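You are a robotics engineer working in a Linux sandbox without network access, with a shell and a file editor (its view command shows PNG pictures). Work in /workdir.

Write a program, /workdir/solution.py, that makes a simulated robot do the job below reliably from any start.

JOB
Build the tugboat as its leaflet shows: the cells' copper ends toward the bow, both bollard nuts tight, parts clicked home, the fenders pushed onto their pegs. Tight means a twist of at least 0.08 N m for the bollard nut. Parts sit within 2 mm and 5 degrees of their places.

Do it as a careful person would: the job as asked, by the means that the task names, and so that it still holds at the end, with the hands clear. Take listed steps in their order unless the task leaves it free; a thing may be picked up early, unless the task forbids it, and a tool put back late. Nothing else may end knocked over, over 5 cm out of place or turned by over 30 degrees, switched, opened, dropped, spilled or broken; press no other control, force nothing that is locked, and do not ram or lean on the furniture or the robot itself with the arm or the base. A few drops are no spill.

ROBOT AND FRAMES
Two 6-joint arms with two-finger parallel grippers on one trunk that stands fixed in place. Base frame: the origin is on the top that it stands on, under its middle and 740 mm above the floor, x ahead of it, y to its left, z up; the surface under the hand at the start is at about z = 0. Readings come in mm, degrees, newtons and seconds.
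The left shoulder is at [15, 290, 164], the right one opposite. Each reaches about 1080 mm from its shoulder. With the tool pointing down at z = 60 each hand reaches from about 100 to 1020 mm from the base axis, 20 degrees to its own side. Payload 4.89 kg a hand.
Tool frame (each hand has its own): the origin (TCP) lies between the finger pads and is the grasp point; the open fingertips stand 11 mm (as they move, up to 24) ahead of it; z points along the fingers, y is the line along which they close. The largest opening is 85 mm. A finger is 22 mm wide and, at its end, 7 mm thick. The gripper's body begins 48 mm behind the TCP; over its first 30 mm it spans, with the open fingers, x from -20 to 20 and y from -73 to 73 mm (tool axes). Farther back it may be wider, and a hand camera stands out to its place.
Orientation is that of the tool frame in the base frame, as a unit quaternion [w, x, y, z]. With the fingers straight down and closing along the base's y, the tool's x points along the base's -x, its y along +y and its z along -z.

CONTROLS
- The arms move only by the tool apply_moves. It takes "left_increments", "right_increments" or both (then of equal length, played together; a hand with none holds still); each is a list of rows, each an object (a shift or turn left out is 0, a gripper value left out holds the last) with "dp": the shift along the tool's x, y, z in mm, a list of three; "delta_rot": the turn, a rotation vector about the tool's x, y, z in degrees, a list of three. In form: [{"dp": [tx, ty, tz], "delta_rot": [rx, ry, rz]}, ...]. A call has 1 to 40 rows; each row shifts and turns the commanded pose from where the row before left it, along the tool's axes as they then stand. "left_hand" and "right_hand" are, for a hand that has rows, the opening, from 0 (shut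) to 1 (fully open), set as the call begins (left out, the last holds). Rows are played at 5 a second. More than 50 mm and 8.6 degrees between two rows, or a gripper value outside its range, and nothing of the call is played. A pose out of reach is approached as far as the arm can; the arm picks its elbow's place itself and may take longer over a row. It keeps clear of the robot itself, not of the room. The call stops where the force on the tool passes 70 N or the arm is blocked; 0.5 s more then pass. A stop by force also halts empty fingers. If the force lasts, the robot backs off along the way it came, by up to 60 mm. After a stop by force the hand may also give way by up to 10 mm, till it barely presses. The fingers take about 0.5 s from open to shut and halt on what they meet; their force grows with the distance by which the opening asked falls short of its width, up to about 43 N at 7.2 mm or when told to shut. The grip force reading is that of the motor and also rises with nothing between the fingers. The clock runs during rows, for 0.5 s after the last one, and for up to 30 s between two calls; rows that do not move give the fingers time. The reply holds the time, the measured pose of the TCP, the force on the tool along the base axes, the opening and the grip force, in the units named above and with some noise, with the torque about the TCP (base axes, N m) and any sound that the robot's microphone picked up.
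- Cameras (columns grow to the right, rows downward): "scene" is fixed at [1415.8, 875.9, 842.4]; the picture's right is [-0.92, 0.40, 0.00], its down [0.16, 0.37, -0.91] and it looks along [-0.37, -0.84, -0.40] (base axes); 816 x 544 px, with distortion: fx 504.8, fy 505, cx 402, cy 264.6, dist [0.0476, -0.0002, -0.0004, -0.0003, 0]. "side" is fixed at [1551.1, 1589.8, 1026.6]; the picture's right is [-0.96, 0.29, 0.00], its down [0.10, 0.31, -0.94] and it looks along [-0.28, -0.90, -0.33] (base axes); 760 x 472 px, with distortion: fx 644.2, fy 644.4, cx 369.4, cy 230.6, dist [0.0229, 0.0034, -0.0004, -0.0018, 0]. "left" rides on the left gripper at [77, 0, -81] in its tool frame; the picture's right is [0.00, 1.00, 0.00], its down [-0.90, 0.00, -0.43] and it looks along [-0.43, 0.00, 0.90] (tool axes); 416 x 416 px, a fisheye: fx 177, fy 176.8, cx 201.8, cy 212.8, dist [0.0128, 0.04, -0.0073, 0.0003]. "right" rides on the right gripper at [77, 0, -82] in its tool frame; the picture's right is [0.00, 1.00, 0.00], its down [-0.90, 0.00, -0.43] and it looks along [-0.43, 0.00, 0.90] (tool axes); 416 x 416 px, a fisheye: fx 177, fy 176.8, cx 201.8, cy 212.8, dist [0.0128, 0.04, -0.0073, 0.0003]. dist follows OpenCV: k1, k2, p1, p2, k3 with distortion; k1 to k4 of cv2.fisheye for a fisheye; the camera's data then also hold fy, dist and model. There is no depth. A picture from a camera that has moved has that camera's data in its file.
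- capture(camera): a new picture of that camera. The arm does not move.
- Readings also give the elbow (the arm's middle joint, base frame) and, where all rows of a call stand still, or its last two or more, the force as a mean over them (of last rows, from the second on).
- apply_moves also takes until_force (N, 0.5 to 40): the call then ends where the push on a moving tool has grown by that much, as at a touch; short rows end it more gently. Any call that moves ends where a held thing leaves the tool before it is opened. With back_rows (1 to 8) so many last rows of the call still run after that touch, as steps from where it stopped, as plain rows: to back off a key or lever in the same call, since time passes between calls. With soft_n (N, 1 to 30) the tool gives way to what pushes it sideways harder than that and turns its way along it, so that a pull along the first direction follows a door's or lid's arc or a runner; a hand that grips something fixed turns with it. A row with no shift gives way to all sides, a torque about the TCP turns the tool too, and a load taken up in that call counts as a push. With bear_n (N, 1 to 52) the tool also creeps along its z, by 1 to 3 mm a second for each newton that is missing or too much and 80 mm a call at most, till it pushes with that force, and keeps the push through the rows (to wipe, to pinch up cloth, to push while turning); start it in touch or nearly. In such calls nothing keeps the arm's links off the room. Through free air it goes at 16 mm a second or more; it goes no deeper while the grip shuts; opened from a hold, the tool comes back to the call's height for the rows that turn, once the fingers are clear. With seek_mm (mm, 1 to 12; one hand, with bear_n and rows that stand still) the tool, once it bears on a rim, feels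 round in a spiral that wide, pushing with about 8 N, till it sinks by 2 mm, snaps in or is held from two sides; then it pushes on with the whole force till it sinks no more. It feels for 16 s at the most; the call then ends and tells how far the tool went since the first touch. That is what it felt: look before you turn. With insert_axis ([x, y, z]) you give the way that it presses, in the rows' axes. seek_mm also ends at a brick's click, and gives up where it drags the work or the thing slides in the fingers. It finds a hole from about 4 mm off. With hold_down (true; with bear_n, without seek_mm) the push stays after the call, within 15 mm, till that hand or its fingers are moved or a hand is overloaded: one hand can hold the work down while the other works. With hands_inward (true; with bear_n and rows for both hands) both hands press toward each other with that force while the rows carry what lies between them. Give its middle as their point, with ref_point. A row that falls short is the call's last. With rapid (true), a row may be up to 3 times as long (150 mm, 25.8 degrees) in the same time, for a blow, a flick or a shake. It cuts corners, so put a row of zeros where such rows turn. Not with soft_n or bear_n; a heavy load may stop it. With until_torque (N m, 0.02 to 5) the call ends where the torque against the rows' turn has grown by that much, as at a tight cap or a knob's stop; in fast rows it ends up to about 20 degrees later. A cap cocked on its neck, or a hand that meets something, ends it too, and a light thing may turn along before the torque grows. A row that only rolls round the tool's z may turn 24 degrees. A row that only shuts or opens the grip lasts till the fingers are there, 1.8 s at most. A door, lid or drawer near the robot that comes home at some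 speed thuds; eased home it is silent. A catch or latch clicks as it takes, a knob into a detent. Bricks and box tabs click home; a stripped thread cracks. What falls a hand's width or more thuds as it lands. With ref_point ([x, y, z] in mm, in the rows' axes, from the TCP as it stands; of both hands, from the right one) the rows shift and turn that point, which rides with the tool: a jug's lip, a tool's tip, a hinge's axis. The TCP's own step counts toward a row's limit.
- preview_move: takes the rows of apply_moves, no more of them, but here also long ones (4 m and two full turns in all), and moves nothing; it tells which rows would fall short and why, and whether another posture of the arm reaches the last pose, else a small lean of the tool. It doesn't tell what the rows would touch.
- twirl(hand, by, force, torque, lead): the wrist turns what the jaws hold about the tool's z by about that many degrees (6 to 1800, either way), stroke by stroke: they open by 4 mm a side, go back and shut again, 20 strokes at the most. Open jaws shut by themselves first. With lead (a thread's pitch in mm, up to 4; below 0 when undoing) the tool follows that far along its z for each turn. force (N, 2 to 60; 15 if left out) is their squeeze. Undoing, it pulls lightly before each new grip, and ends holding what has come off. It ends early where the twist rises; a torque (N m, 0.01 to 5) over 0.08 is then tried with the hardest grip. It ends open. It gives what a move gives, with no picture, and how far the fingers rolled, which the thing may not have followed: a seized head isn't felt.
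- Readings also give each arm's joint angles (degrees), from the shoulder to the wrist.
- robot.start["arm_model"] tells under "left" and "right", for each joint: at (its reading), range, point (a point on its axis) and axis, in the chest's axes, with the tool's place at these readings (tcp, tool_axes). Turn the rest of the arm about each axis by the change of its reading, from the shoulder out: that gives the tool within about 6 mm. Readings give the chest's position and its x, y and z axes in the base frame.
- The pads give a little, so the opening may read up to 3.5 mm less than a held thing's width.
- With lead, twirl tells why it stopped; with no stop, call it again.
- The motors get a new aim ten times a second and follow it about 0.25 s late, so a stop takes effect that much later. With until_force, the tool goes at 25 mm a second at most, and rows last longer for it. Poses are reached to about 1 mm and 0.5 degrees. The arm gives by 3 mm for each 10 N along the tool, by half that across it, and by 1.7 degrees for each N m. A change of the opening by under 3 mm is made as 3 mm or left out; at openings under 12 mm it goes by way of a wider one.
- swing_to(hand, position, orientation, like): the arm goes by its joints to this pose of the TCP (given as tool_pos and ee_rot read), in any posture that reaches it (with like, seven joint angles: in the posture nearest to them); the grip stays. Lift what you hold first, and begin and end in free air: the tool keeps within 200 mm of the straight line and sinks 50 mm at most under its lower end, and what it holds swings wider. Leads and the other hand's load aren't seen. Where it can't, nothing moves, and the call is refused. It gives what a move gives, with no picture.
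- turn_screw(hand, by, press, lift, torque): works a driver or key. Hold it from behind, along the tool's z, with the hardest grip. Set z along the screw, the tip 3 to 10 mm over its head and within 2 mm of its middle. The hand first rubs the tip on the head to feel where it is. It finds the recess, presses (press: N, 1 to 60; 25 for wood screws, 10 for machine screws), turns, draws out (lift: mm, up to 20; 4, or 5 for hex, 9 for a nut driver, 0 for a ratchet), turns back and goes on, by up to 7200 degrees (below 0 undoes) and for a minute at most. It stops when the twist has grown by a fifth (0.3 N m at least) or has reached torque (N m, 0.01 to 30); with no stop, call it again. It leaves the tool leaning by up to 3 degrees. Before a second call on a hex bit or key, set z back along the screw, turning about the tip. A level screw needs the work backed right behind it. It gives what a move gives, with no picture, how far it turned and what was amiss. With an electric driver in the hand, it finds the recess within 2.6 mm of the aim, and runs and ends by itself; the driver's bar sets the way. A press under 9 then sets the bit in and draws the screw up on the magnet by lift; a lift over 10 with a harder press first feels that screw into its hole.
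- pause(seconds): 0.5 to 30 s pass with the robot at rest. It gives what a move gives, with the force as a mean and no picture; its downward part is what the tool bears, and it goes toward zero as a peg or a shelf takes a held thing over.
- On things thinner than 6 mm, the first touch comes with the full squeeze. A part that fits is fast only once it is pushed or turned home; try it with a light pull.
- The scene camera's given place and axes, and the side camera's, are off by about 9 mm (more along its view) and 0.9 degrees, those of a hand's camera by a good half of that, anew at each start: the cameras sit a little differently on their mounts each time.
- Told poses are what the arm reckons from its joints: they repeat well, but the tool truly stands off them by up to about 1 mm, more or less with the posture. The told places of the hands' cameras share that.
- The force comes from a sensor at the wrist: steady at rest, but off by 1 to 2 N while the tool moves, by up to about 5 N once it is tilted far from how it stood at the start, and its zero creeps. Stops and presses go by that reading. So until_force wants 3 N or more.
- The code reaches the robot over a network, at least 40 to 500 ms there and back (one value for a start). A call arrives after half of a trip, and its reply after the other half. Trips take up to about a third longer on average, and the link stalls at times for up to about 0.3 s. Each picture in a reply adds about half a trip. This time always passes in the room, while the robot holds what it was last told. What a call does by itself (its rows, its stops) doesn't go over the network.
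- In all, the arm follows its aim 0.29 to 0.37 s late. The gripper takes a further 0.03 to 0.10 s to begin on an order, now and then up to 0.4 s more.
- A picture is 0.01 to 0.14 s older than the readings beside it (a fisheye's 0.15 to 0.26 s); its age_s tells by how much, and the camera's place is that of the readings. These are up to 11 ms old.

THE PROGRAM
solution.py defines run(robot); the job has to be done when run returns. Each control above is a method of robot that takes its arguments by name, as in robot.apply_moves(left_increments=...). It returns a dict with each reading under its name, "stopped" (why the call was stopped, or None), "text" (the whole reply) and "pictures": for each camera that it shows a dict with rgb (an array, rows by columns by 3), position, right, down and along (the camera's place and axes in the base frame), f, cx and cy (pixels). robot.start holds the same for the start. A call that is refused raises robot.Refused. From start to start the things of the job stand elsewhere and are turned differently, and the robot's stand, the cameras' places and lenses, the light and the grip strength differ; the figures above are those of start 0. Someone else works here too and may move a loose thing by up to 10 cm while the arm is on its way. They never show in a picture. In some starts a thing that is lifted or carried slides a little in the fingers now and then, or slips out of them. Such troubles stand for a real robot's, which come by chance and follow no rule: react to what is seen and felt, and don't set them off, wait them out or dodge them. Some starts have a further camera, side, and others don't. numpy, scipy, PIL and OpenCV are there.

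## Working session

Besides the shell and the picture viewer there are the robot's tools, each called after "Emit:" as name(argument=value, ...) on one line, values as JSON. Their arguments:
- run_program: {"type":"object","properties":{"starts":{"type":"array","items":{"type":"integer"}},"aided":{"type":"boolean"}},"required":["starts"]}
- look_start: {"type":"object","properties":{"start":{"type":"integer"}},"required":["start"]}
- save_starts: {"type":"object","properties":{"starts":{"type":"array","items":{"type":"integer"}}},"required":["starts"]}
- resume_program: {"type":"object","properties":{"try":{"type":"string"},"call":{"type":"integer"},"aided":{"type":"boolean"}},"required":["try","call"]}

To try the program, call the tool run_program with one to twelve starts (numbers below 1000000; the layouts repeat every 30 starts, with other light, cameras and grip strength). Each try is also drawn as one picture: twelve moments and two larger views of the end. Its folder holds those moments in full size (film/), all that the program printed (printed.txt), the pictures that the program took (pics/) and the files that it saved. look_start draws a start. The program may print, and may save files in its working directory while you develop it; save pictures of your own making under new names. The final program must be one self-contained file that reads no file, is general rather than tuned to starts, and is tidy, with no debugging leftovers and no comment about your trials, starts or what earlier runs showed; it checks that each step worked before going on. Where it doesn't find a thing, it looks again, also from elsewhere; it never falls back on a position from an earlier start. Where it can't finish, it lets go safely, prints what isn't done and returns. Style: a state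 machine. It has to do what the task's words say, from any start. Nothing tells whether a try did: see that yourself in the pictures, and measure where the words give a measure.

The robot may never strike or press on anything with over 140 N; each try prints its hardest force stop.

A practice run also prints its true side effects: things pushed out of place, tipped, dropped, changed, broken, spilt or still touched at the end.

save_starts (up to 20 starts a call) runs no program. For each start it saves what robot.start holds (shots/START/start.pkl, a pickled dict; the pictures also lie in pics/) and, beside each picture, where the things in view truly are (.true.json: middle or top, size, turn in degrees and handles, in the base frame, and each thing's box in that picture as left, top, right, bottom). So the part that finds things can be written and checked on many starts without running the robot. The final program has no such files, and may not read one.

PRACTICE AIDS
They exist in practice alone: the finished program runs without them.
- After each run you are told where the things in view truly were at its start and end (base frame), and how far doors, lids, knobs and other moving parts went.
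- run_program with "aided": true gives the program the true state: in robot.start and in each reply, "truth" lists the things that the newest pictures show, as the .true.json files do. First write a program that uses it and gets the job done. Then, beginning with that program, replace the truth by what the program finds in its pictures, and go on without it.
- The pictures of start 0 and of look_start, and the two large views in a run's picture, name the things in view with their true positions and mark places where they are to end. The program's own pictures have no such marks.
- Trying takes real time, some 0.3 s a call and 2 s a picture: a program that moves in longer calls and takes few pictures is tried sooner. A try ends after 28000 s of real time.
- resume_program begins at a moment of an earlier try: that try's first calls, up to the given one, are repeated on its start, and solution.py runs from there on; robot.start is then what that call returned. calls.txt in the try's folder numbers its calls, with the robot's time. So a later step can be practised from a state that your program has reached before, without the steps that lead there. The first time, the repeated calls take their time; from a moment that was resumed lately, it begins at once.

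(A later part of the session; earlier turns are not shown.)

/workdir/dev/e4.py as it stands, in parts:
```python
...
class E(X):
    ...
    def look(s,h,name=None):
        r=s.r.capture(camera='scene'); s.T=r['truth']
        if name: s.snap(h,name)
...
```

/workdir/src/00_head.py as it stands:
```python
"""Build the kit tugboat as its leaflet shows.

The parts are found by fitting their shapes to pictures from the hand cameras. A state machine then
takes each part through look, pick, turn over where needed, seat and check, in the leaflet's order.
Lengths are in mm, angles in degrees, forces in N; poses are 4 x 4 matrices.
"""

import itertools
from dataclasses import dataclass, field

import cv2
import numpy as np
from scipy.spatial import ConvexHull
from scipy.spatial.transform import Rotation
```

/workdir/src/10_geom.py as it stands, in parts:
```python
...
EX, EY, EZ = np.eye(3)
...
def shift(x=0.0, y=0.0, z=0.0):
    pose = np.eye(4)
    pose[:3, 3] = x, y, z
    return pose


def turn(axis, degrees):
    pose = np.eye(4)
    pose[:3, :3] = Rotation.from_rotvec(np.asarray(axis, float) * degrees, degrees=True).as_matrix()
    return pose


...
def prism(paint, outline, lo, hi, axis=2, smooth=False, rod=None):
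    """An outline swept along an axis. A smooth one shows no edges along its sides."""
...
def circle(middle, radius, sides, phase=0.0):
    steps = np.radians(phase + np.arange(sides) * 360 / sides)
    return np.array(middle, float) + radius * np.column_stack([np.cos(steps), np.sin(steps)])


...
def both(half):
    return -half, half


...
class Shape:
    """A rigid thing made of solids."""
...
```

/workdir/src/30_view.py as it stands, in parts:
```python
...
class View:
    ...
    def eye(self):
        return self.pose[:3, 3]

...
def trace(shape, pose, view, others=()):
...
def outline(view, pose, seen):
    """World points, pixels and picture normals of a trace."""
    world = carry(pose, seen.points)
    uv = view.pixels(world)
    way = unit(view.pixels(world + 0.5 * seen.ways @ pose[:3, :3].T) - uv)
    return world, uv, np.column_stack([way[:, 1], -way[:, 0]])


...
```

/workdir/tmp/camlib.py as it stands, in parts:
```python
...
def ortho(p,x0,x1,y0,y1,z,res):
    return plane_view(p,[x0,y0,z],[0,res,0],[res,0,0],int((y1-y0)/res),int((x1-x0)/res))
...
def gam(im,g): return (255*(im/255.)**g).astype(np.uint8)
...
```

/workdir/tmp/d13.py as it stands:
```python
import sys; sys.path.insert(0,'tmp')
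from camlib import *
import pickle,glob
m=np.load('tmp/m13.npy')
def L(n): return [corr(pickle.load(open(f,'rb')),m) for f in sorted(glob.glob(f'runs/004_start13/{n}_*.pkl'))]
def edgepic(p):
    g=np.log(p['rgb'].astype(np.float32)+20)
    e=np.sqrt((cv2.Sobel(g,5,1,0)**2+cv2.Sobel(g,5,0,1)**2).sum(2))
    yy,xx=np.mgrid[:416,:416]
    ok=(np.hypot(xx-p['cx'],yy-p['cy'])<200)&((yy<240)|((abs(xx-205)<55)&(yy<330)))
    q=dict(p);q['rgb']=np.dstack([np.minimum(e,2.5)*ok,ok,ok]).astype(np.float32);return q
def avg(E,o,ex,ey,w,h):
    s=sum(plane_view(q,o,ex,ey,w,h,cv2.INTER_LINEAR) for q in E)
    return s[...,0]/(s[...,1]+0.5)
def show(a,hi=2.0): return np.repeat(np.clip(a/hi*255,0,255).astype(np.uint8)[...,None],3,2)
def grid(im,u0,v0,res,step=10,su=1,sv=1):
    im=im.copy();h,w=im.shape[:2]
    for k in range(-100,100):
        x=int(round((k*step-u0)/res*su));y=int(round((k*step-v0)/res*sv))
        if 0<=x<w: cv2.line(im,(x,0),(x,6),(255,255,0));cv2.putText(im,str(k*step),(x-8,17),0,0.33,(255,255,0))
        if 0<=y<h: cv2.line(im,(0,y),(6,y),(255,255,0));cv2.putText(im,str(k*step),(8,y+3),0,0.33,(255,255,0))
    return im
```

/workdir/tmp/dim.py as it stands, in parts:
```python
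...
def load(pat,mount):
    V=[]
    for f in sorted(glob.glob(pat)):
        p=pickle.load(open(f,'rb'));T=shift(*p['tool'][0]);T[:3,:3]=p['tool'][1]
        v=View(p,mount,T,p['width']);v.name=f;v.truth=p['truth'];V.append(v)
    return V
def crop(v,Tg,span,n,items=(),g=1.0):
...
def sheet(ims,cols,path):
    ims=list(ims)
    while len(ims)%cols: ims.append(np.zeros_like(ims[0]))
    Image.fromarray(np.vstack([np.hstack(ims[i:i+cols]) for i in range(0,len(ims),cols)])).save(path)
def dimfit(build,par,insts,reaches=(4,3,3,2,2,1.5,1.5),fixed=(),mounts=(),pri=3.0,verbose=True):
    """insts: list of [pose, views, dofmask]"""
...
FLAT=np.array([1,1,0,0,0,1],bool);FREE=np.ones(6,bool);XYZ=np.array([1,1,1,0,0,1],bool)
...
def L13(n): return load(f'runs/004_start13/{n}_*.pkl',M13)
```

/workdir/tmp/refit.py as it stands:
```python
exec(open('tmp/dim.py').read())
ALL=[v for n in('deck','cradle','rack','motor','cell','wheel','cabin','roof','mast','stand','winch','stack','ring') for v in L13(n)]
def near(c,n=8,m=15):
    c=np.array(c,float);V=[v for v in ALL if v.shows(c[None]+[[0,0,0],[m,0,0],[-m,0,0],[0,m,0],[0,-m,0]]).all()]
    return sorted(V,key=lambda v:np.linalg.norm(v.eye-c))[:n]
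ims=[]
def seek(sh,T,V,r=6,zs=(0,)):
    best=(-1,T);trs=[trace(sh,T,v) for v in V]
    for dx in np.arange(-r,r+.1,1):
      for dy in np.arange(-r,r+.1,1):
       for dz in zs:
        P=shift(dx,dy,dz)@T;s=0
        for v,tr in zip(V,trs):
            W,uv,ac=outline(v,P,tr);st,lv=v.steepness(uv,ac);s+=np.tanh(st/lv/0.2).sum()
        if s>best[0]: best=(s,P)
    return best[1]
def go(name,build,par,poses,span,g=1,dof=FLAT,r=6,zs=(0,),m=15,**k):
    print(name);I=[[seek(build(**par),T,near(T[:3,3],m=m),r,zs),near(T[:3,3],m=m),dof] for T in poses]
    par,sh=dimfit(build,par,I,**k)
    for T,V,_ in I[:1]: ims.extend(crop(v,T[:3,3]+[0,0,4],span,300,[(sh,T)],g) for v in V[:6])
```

View /workdir/tmp/a.png

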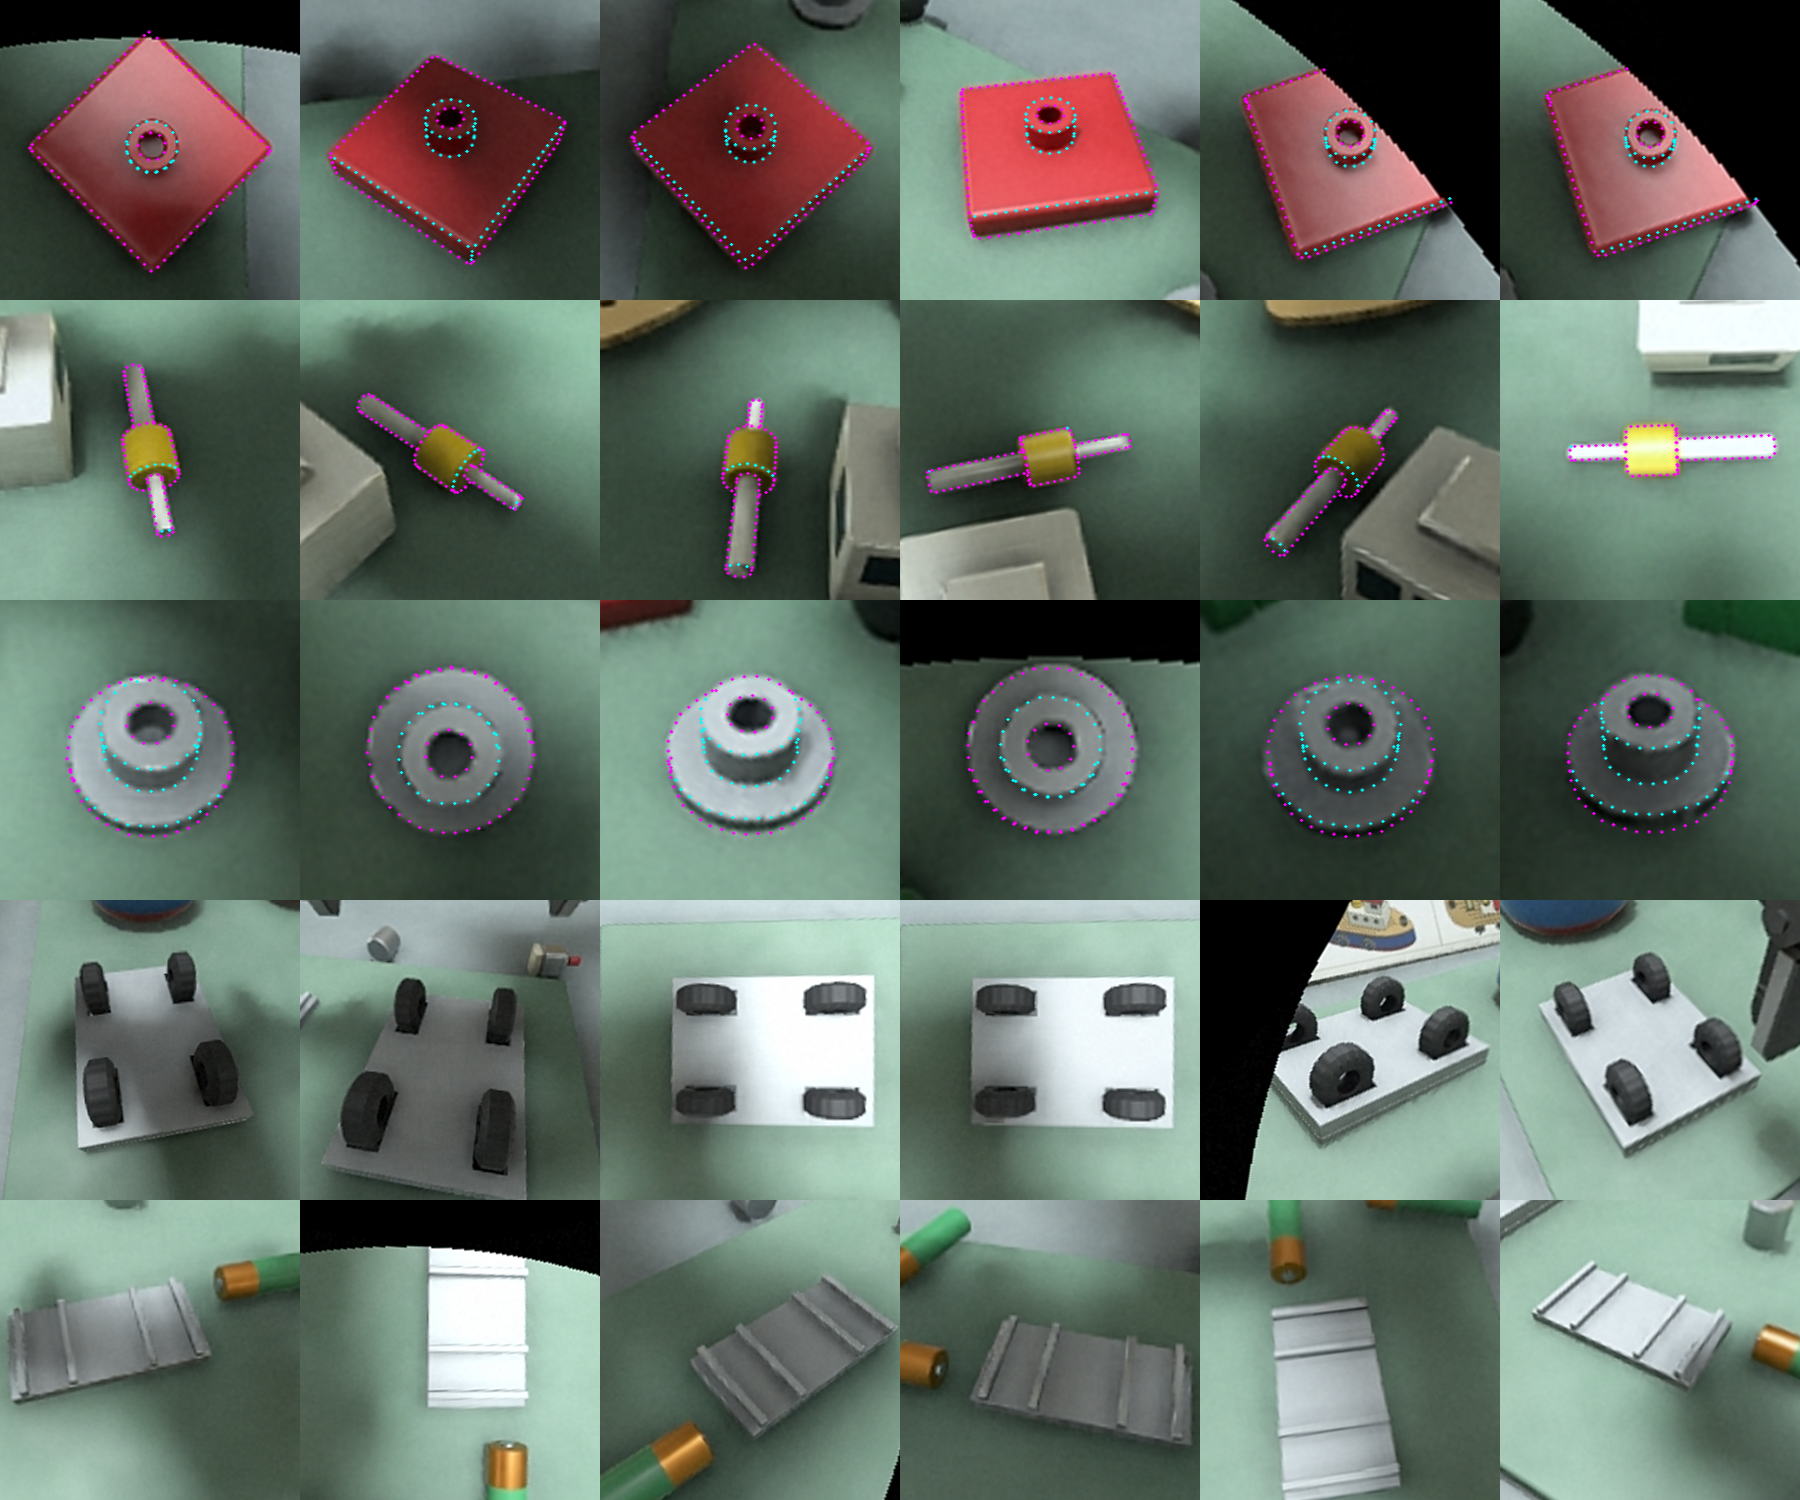

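```bash
cd /workdir; cat > tmp/a.py <<'E'
exec(open('tmp/refit.py').read())
def rack(hx,hy,z): return Shape([box(PLATE,both(hx),both(hy),(0,z))],3)
go('rack',rack,dict(hx=36,hy=48,z=10),[shift(435,-236,9.8)],150,m=30,r=5,reaches=(4,3,2,2,1.5))
def cradle(hx,hy,z,a,b,w,z2): return Shape([box(PLATE,both(hx),both(hy),(0,z))]+[box(PLATE,(x-w,x+w),both(hy),(z,z2)) for x in(-a,-b,a,b)],3)
go('cradle',cradle,dict(hx=35,hy=18,z=3,a=31,b=14,w=1.5,z2=6),[shift(568,-260,9.8)],110,m=30,r=9,reaches=(4,3,2,2,1.5))
sheet(ims,6,'tmp/a.png')
V=ALL+L13('hull')
def mat(hx,hy): return Shape([box(MAT,both(hx),both(hy),(-9,0))],6)
par,sh=dimfit(mat,dict(hx=156,hy=320),[[shift(516,-12,9.8),V,FLAT]],reaches=(8,6,5,4,3,2,2),pri=10)
V=load('runs/003_start0/leaf*.pkl',np.eye(4))
def leaf(hy,L,a): 
    a=np.radians(a);q=[(0,0),(-L*np.cos(a),L*np.sin(a))];q+=[(x-.8*np.sin(a),z-.8*np.cos(a)) for x,z in q[::-1]]
    return Shape([prism(WHITE,q,-hy,hy,1)],6)
I=[[shift(300,-85,1)@turn(EZ,-2.7),V,XYZ]]
par,sh=dimfit(leaf,dict(hy=215,L=315,a=49),I,reaches=(14,10,8,6,5,4,3,2,2),pri=20)
ims=[]
for v in V[::2]:
    im=v.rgb.astype(np.uint8).copy()
    for u in outline(v,I[0][0],trace(sh,I[0][0],v))[1]: cv2.circle(im,tuple(int(a) for a in u),1,(255,0,255),-1)
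    ims.append(im)
sheet(ims,3,'tmp/b.png')
E
python tmp/a.py
```

```text
rack
err 0.25 hx=36.9 hy=47.9 z=10.7
   pose [ 435.5  -237.78    9.8 ] [ 0.    0.   -0.07]
cradle
err 0.34 hx=34.5 hy=17.8 z=4.5 a=30.9 b=13.9 w=1.1 z2=5.5
   pose [ 560.86 -260.65    9.8 ] [-0.  -0.   0.1]
err 0.41 hx=154.7 hy=319.5
   pose [520.65 -10.4    9.8 ] [ 0.   -0.   -0.02]
err 0.42 hy=223.0(±0.4) L=284.0 a=53.2
   pose [286.11 -88.85   2.54] [-0.   0.  -4.8]
```

View /workdir/tmp/a.png

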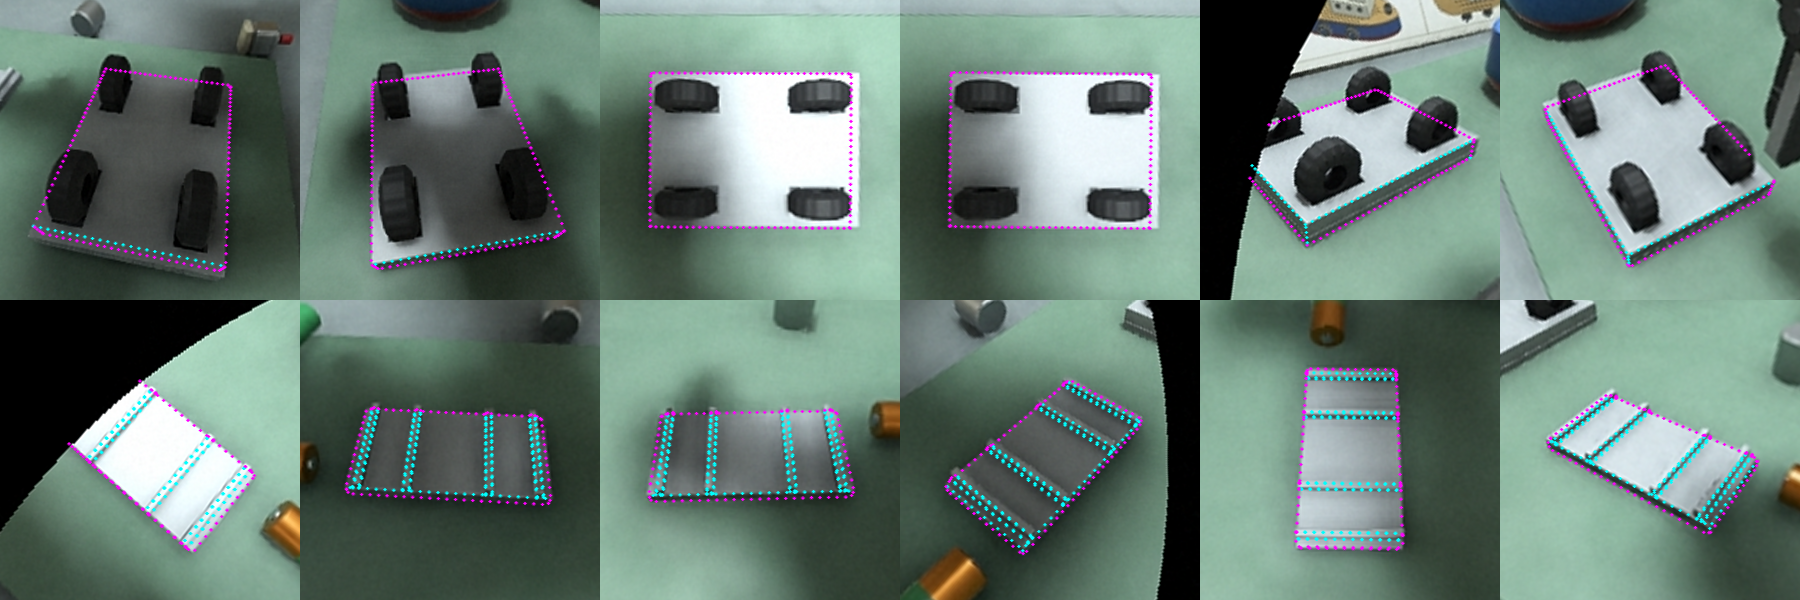

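View /workdir/tmp/b.png

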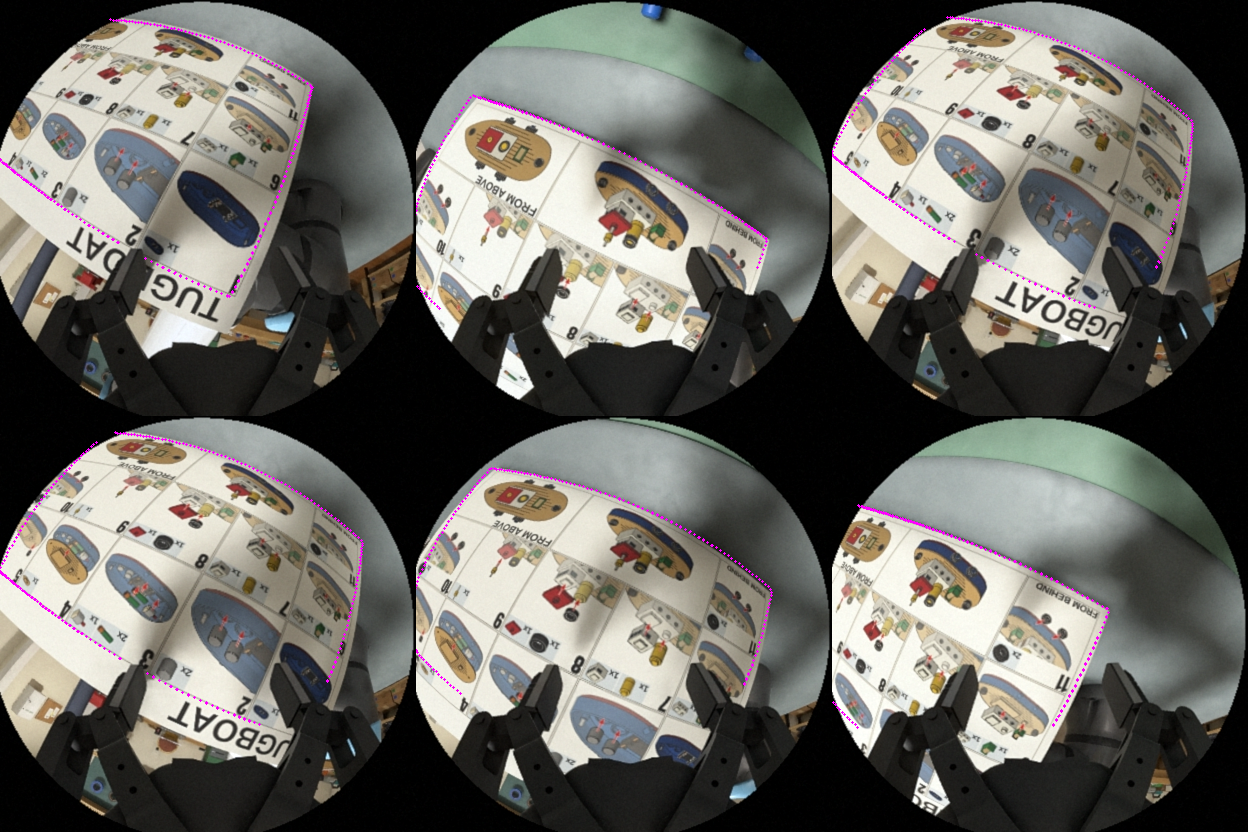

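```bash
cd /workdir; cat > tmp/a.py <<'E'
exec(open('tmp/dim.py').read())
V=load('runs/003_start0/leaf*.pkl',np.eye(4))
def leaf(hy,L,a): 
    a=np.radians(a);q=[(0,0),(-L*np.cos(a),L*np.sin(a))];q+=[(x-.8*np.sin(a),z-.8*np.cos(a)) for x,z in q[::-1]]
    return Shape([prism(WHITE,q,-hy,hy,1)],6)
I=[[shift(286,-89,2)@turn(EZ,-4.8),V,XYZ]]
par,sh=dimfit(leaf,dict(hy=229,L=318,a=54),I,reaches=(6,5,4,4,3,3,2,2),pri=20,mounts=[V[0].mount])
ims=[]
for v in V[::2]:
    im=v.rgb.astype(np.uint8).copy()
    for u in outline(v,I[0][0],trace(sh,I[0][0],v))[1]: cv2.circle(im,tuple(int(a) for a in u),1,(255,0,255),-1)
    ims.append(im)
sheet(ims,3,'tmp/b.png')
ims=[]
for s in range(30):
    st=pickle.load(open(f'shots/{s}/start.pkl','rb'))
    ims.append(np.hstack([cv2.resize(st['pictures'][h]['rgb'][:260],None,fx=.45,fy=.45,interpolation=cv2.INTER_AREA) for h in('right','left')]))
sheet(ims,5,'tmp/a.png')
E
python tmp/a.py
```

```text
err 0.34 hy=217.5(±0.5) L=311.8(±0.4) a=57.5
   pose [ 292.45 -100.35   -4.78] [ 0.   -0.   -5.09]
   mount [ 6.93 -7.1   0.06] [0.09 0.27 0.4 ]
```

View /workdir/tmp/a.png

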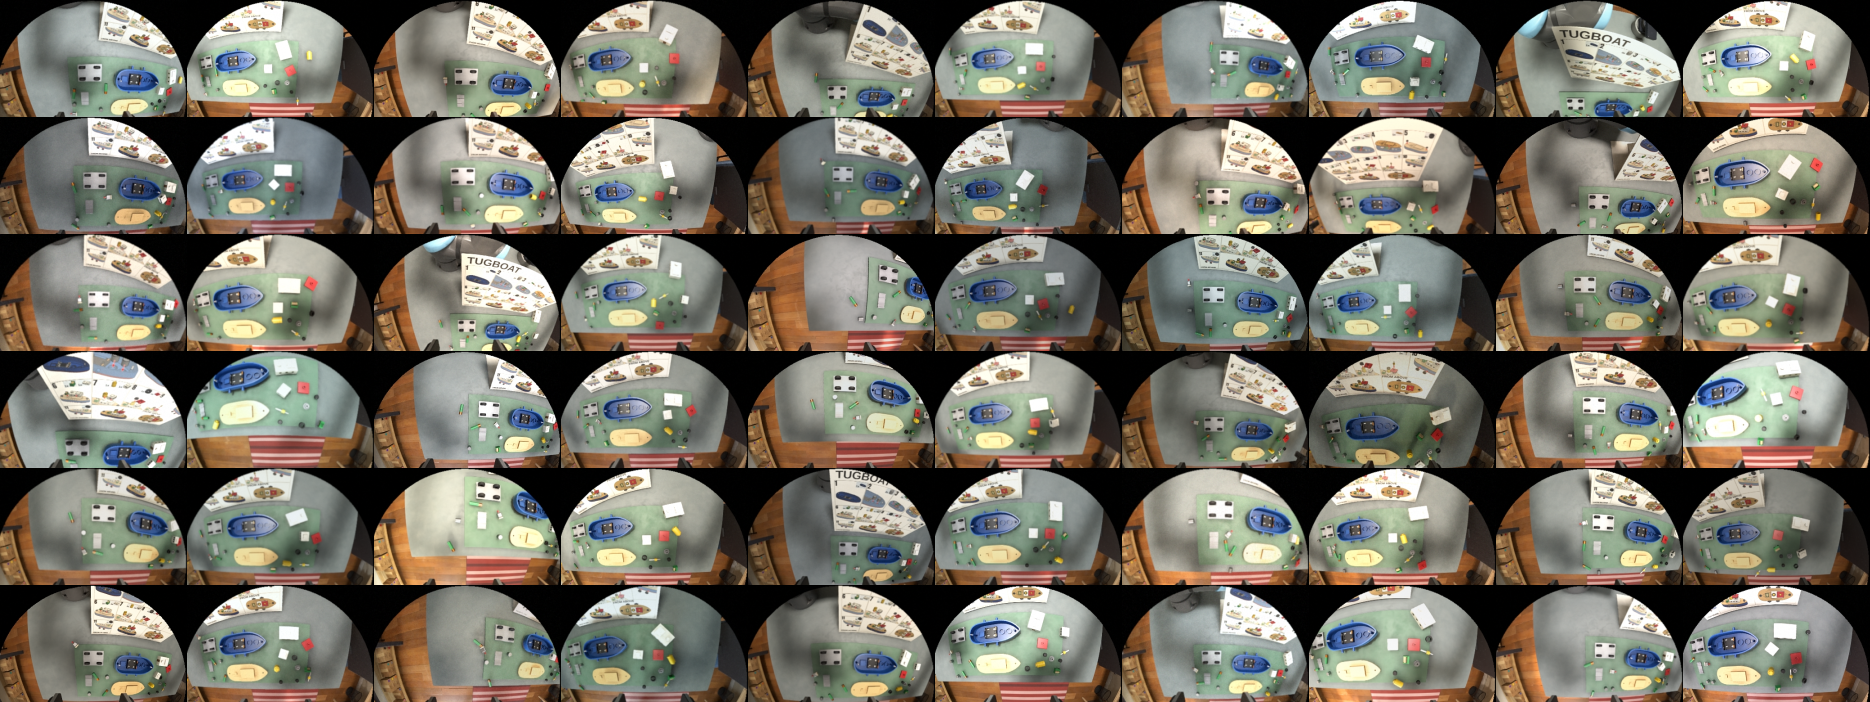

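View /workdir/tmp/b.png

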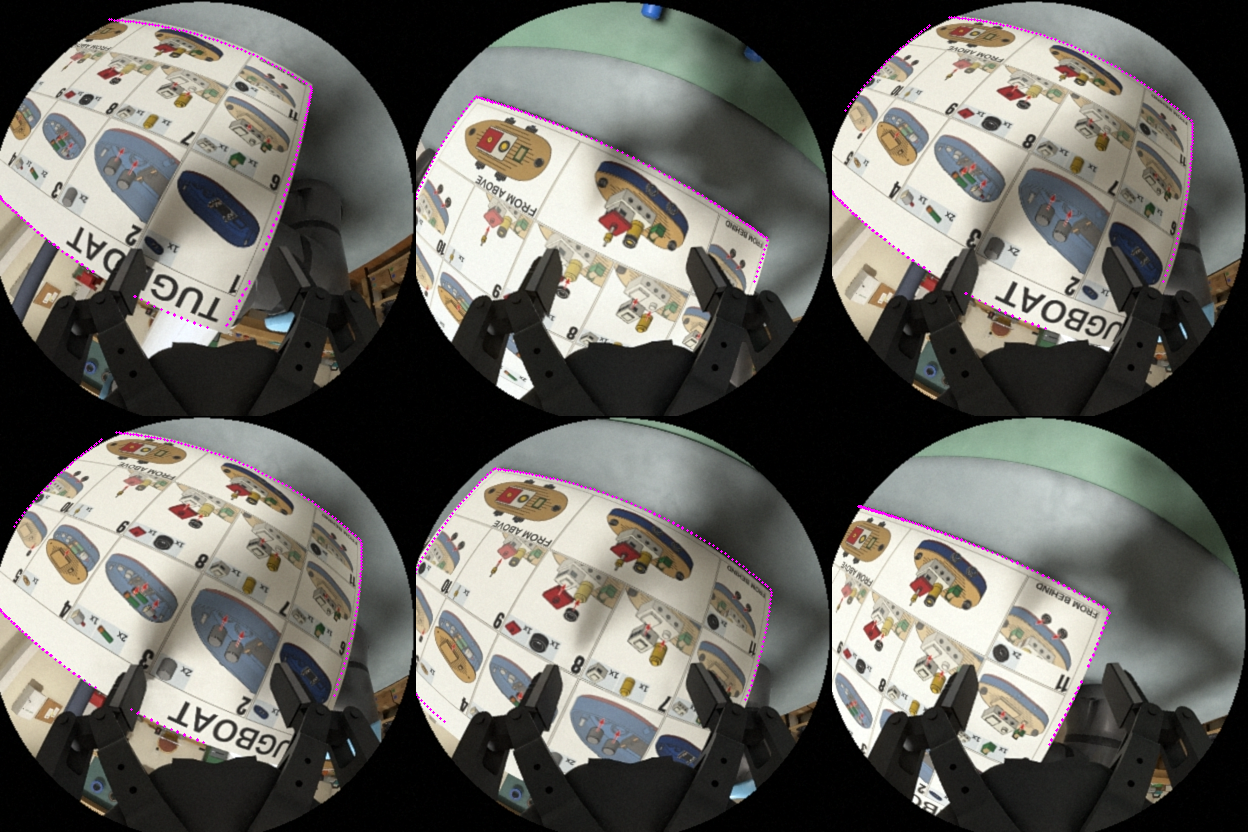

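```bash
cd /workdir; cat > tmp/a.py <<'E'
exec(open('tmp/dim.py').read())
ims=[]
for n,c in(('motor_above',[458,-184,30]),('motor_done',[458,-184,25]),('cell1_done',[458,-128,25]),('deck_held',[610,-110,20]),('deck_done',[610,-110,10]),('nut0_above',[458,-16,75])):
    v=load(f'runs/006_start18/{n}.pkl',np.eye(4))[0]; ims.append(crop(v,c,90 if 'deck' not in n else 260,400,[],0.7))
V=L13('hull')
ims+=[crop(v,[458,-80,20],70,400,[],0.7) for v in sorted(V,key=lambda v:np.linalg.norm(v.eye-[458,-80,20]))[:6]]
sheet(ims,4,'tmp/a.png')
E
python tmp/a.py
```

```text
(no output)
```

View /workdir/tmp/a.png

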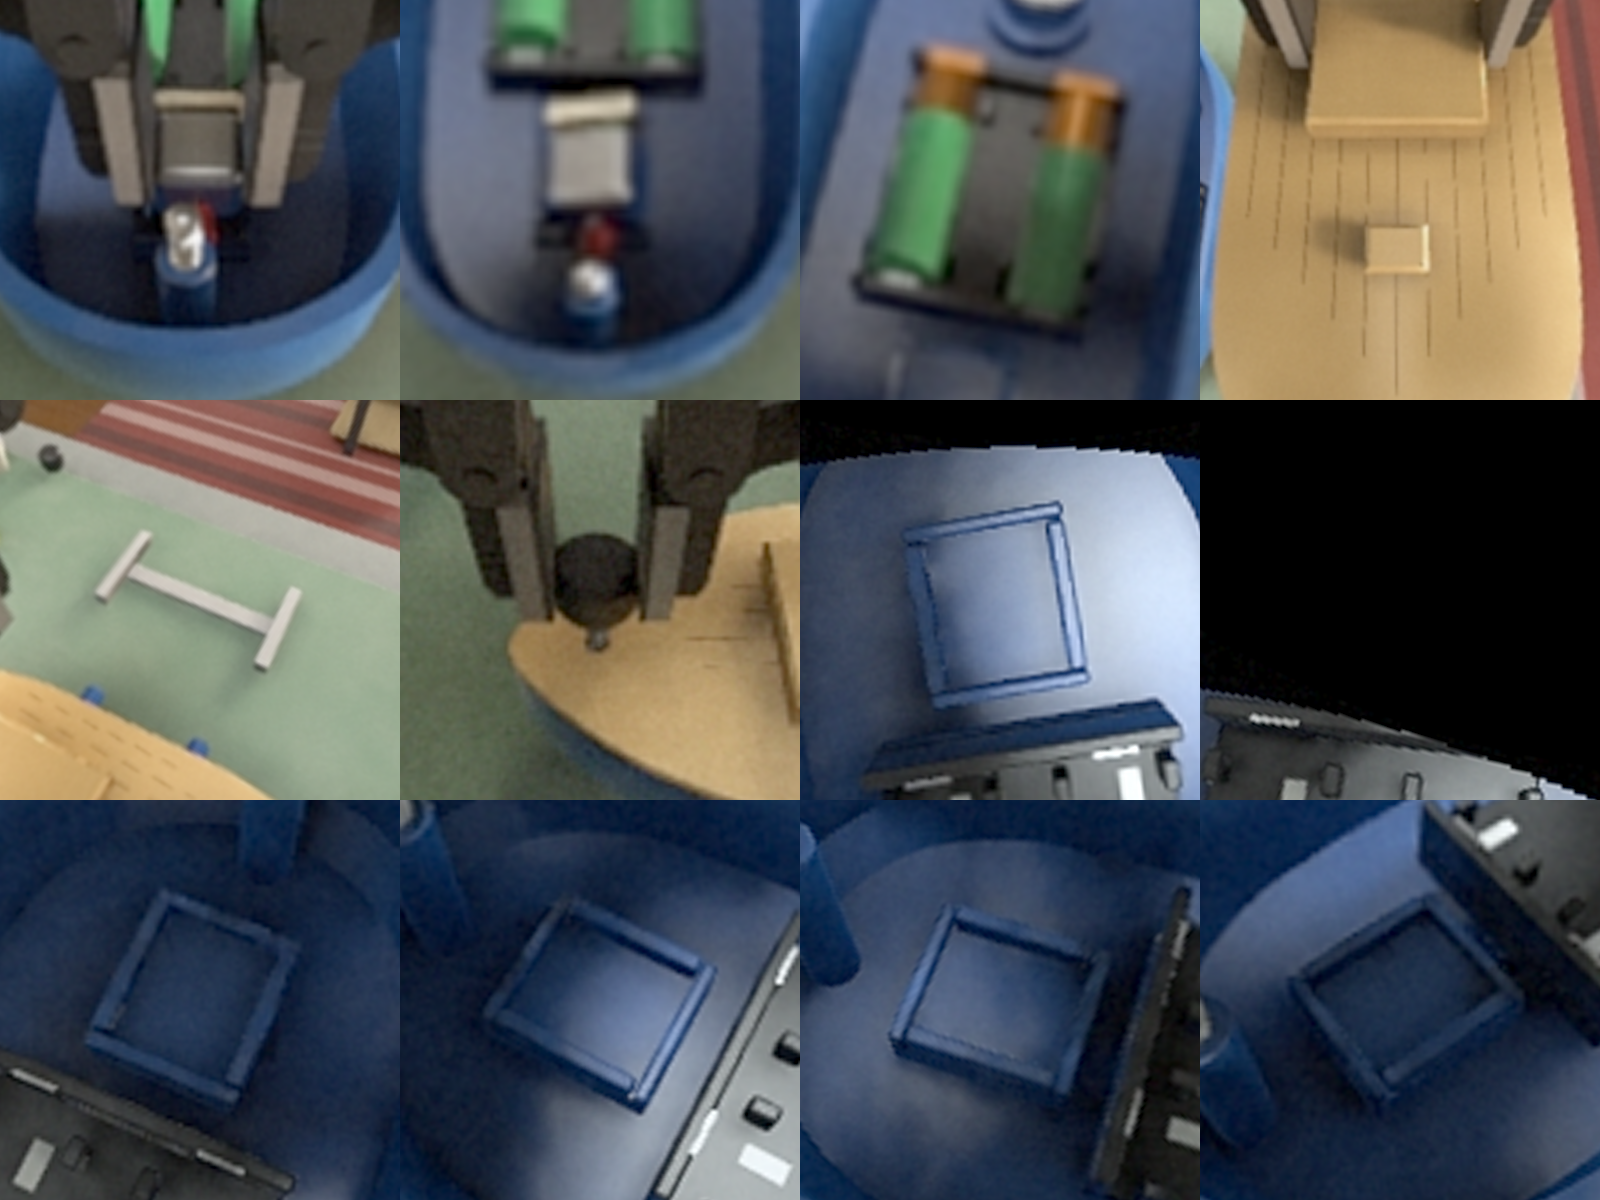

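```bash
cd /workdir; cat > tmp/a.py <<'E'
exec(open('tmp/d13.py').read())
ims=[]
for n in('deck_done','nut0_done'):
    p=pickle.load(open(f'runs/006_start18/{n}.pkl','rb'))
    ims.append(grid(ortho(p,540,680,-210,-10,19,0.25),-210,540,0.25,20))
p=pickle.load(open(f'runs/006_start5/nut1_done.pkl','rb'))
sheet(ims,2,'tmp/a.png')
ims=[]
for s,nm in((7,'nut'),(17,'nut'),(6,'nut'),(9,'nut')):
    P=[pickle.load(open(f,'rb')) for f in sorted(glob.glob(f'runs/005_start{s}/sl*.pkl'))]
    t=[t for p in P for t in p['truth'] if nm in t['name'] and t['tilt']>20][0];print(t)
    c=np.array(t['centre']);P.sort(key=lambda p:np.linalg.norm(p['position']-c))
    ims+=[gam(look(p,c,45,260),0.6) for p in P[:6]]
sheet(ims,6,'tmp/b.png')
E
python tmp/a.py
```

```text
{'name': 'bollard nut', 'centre': [695.0, 348.0, 9.0], 'size': [19.0, 19.0, 17.0], 'yaw': 97.0, 'tilt': 84, 'foot_top_z': [-4.0, 22.0]}
{'name': 'bollard nut', 'centre': [696.0, 220.0, 9.0], 'size': [19.0, 19.0, 17.0], 'yaw': -77.0, 'tilt': 84, 'foot_top_z': [-4.0, 22.0]}
{'name': 'bollard nut', 'centre': [495.0, 257.0, 9.0], 'size': [19.0, 19.0, 17.0], 'yaw': 61.0, 'tilt': 180, 'foot_top_z': [0.0, 17.0]}
{'name': 'bollard nut', 'centre': [719.0, 81.0, 9.0], 'size': [19.0, 19.0, 17.0], 'yaw': 142.0, 'tilt': 180, 'foot_top_z': [0.0, 17.0]}
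```

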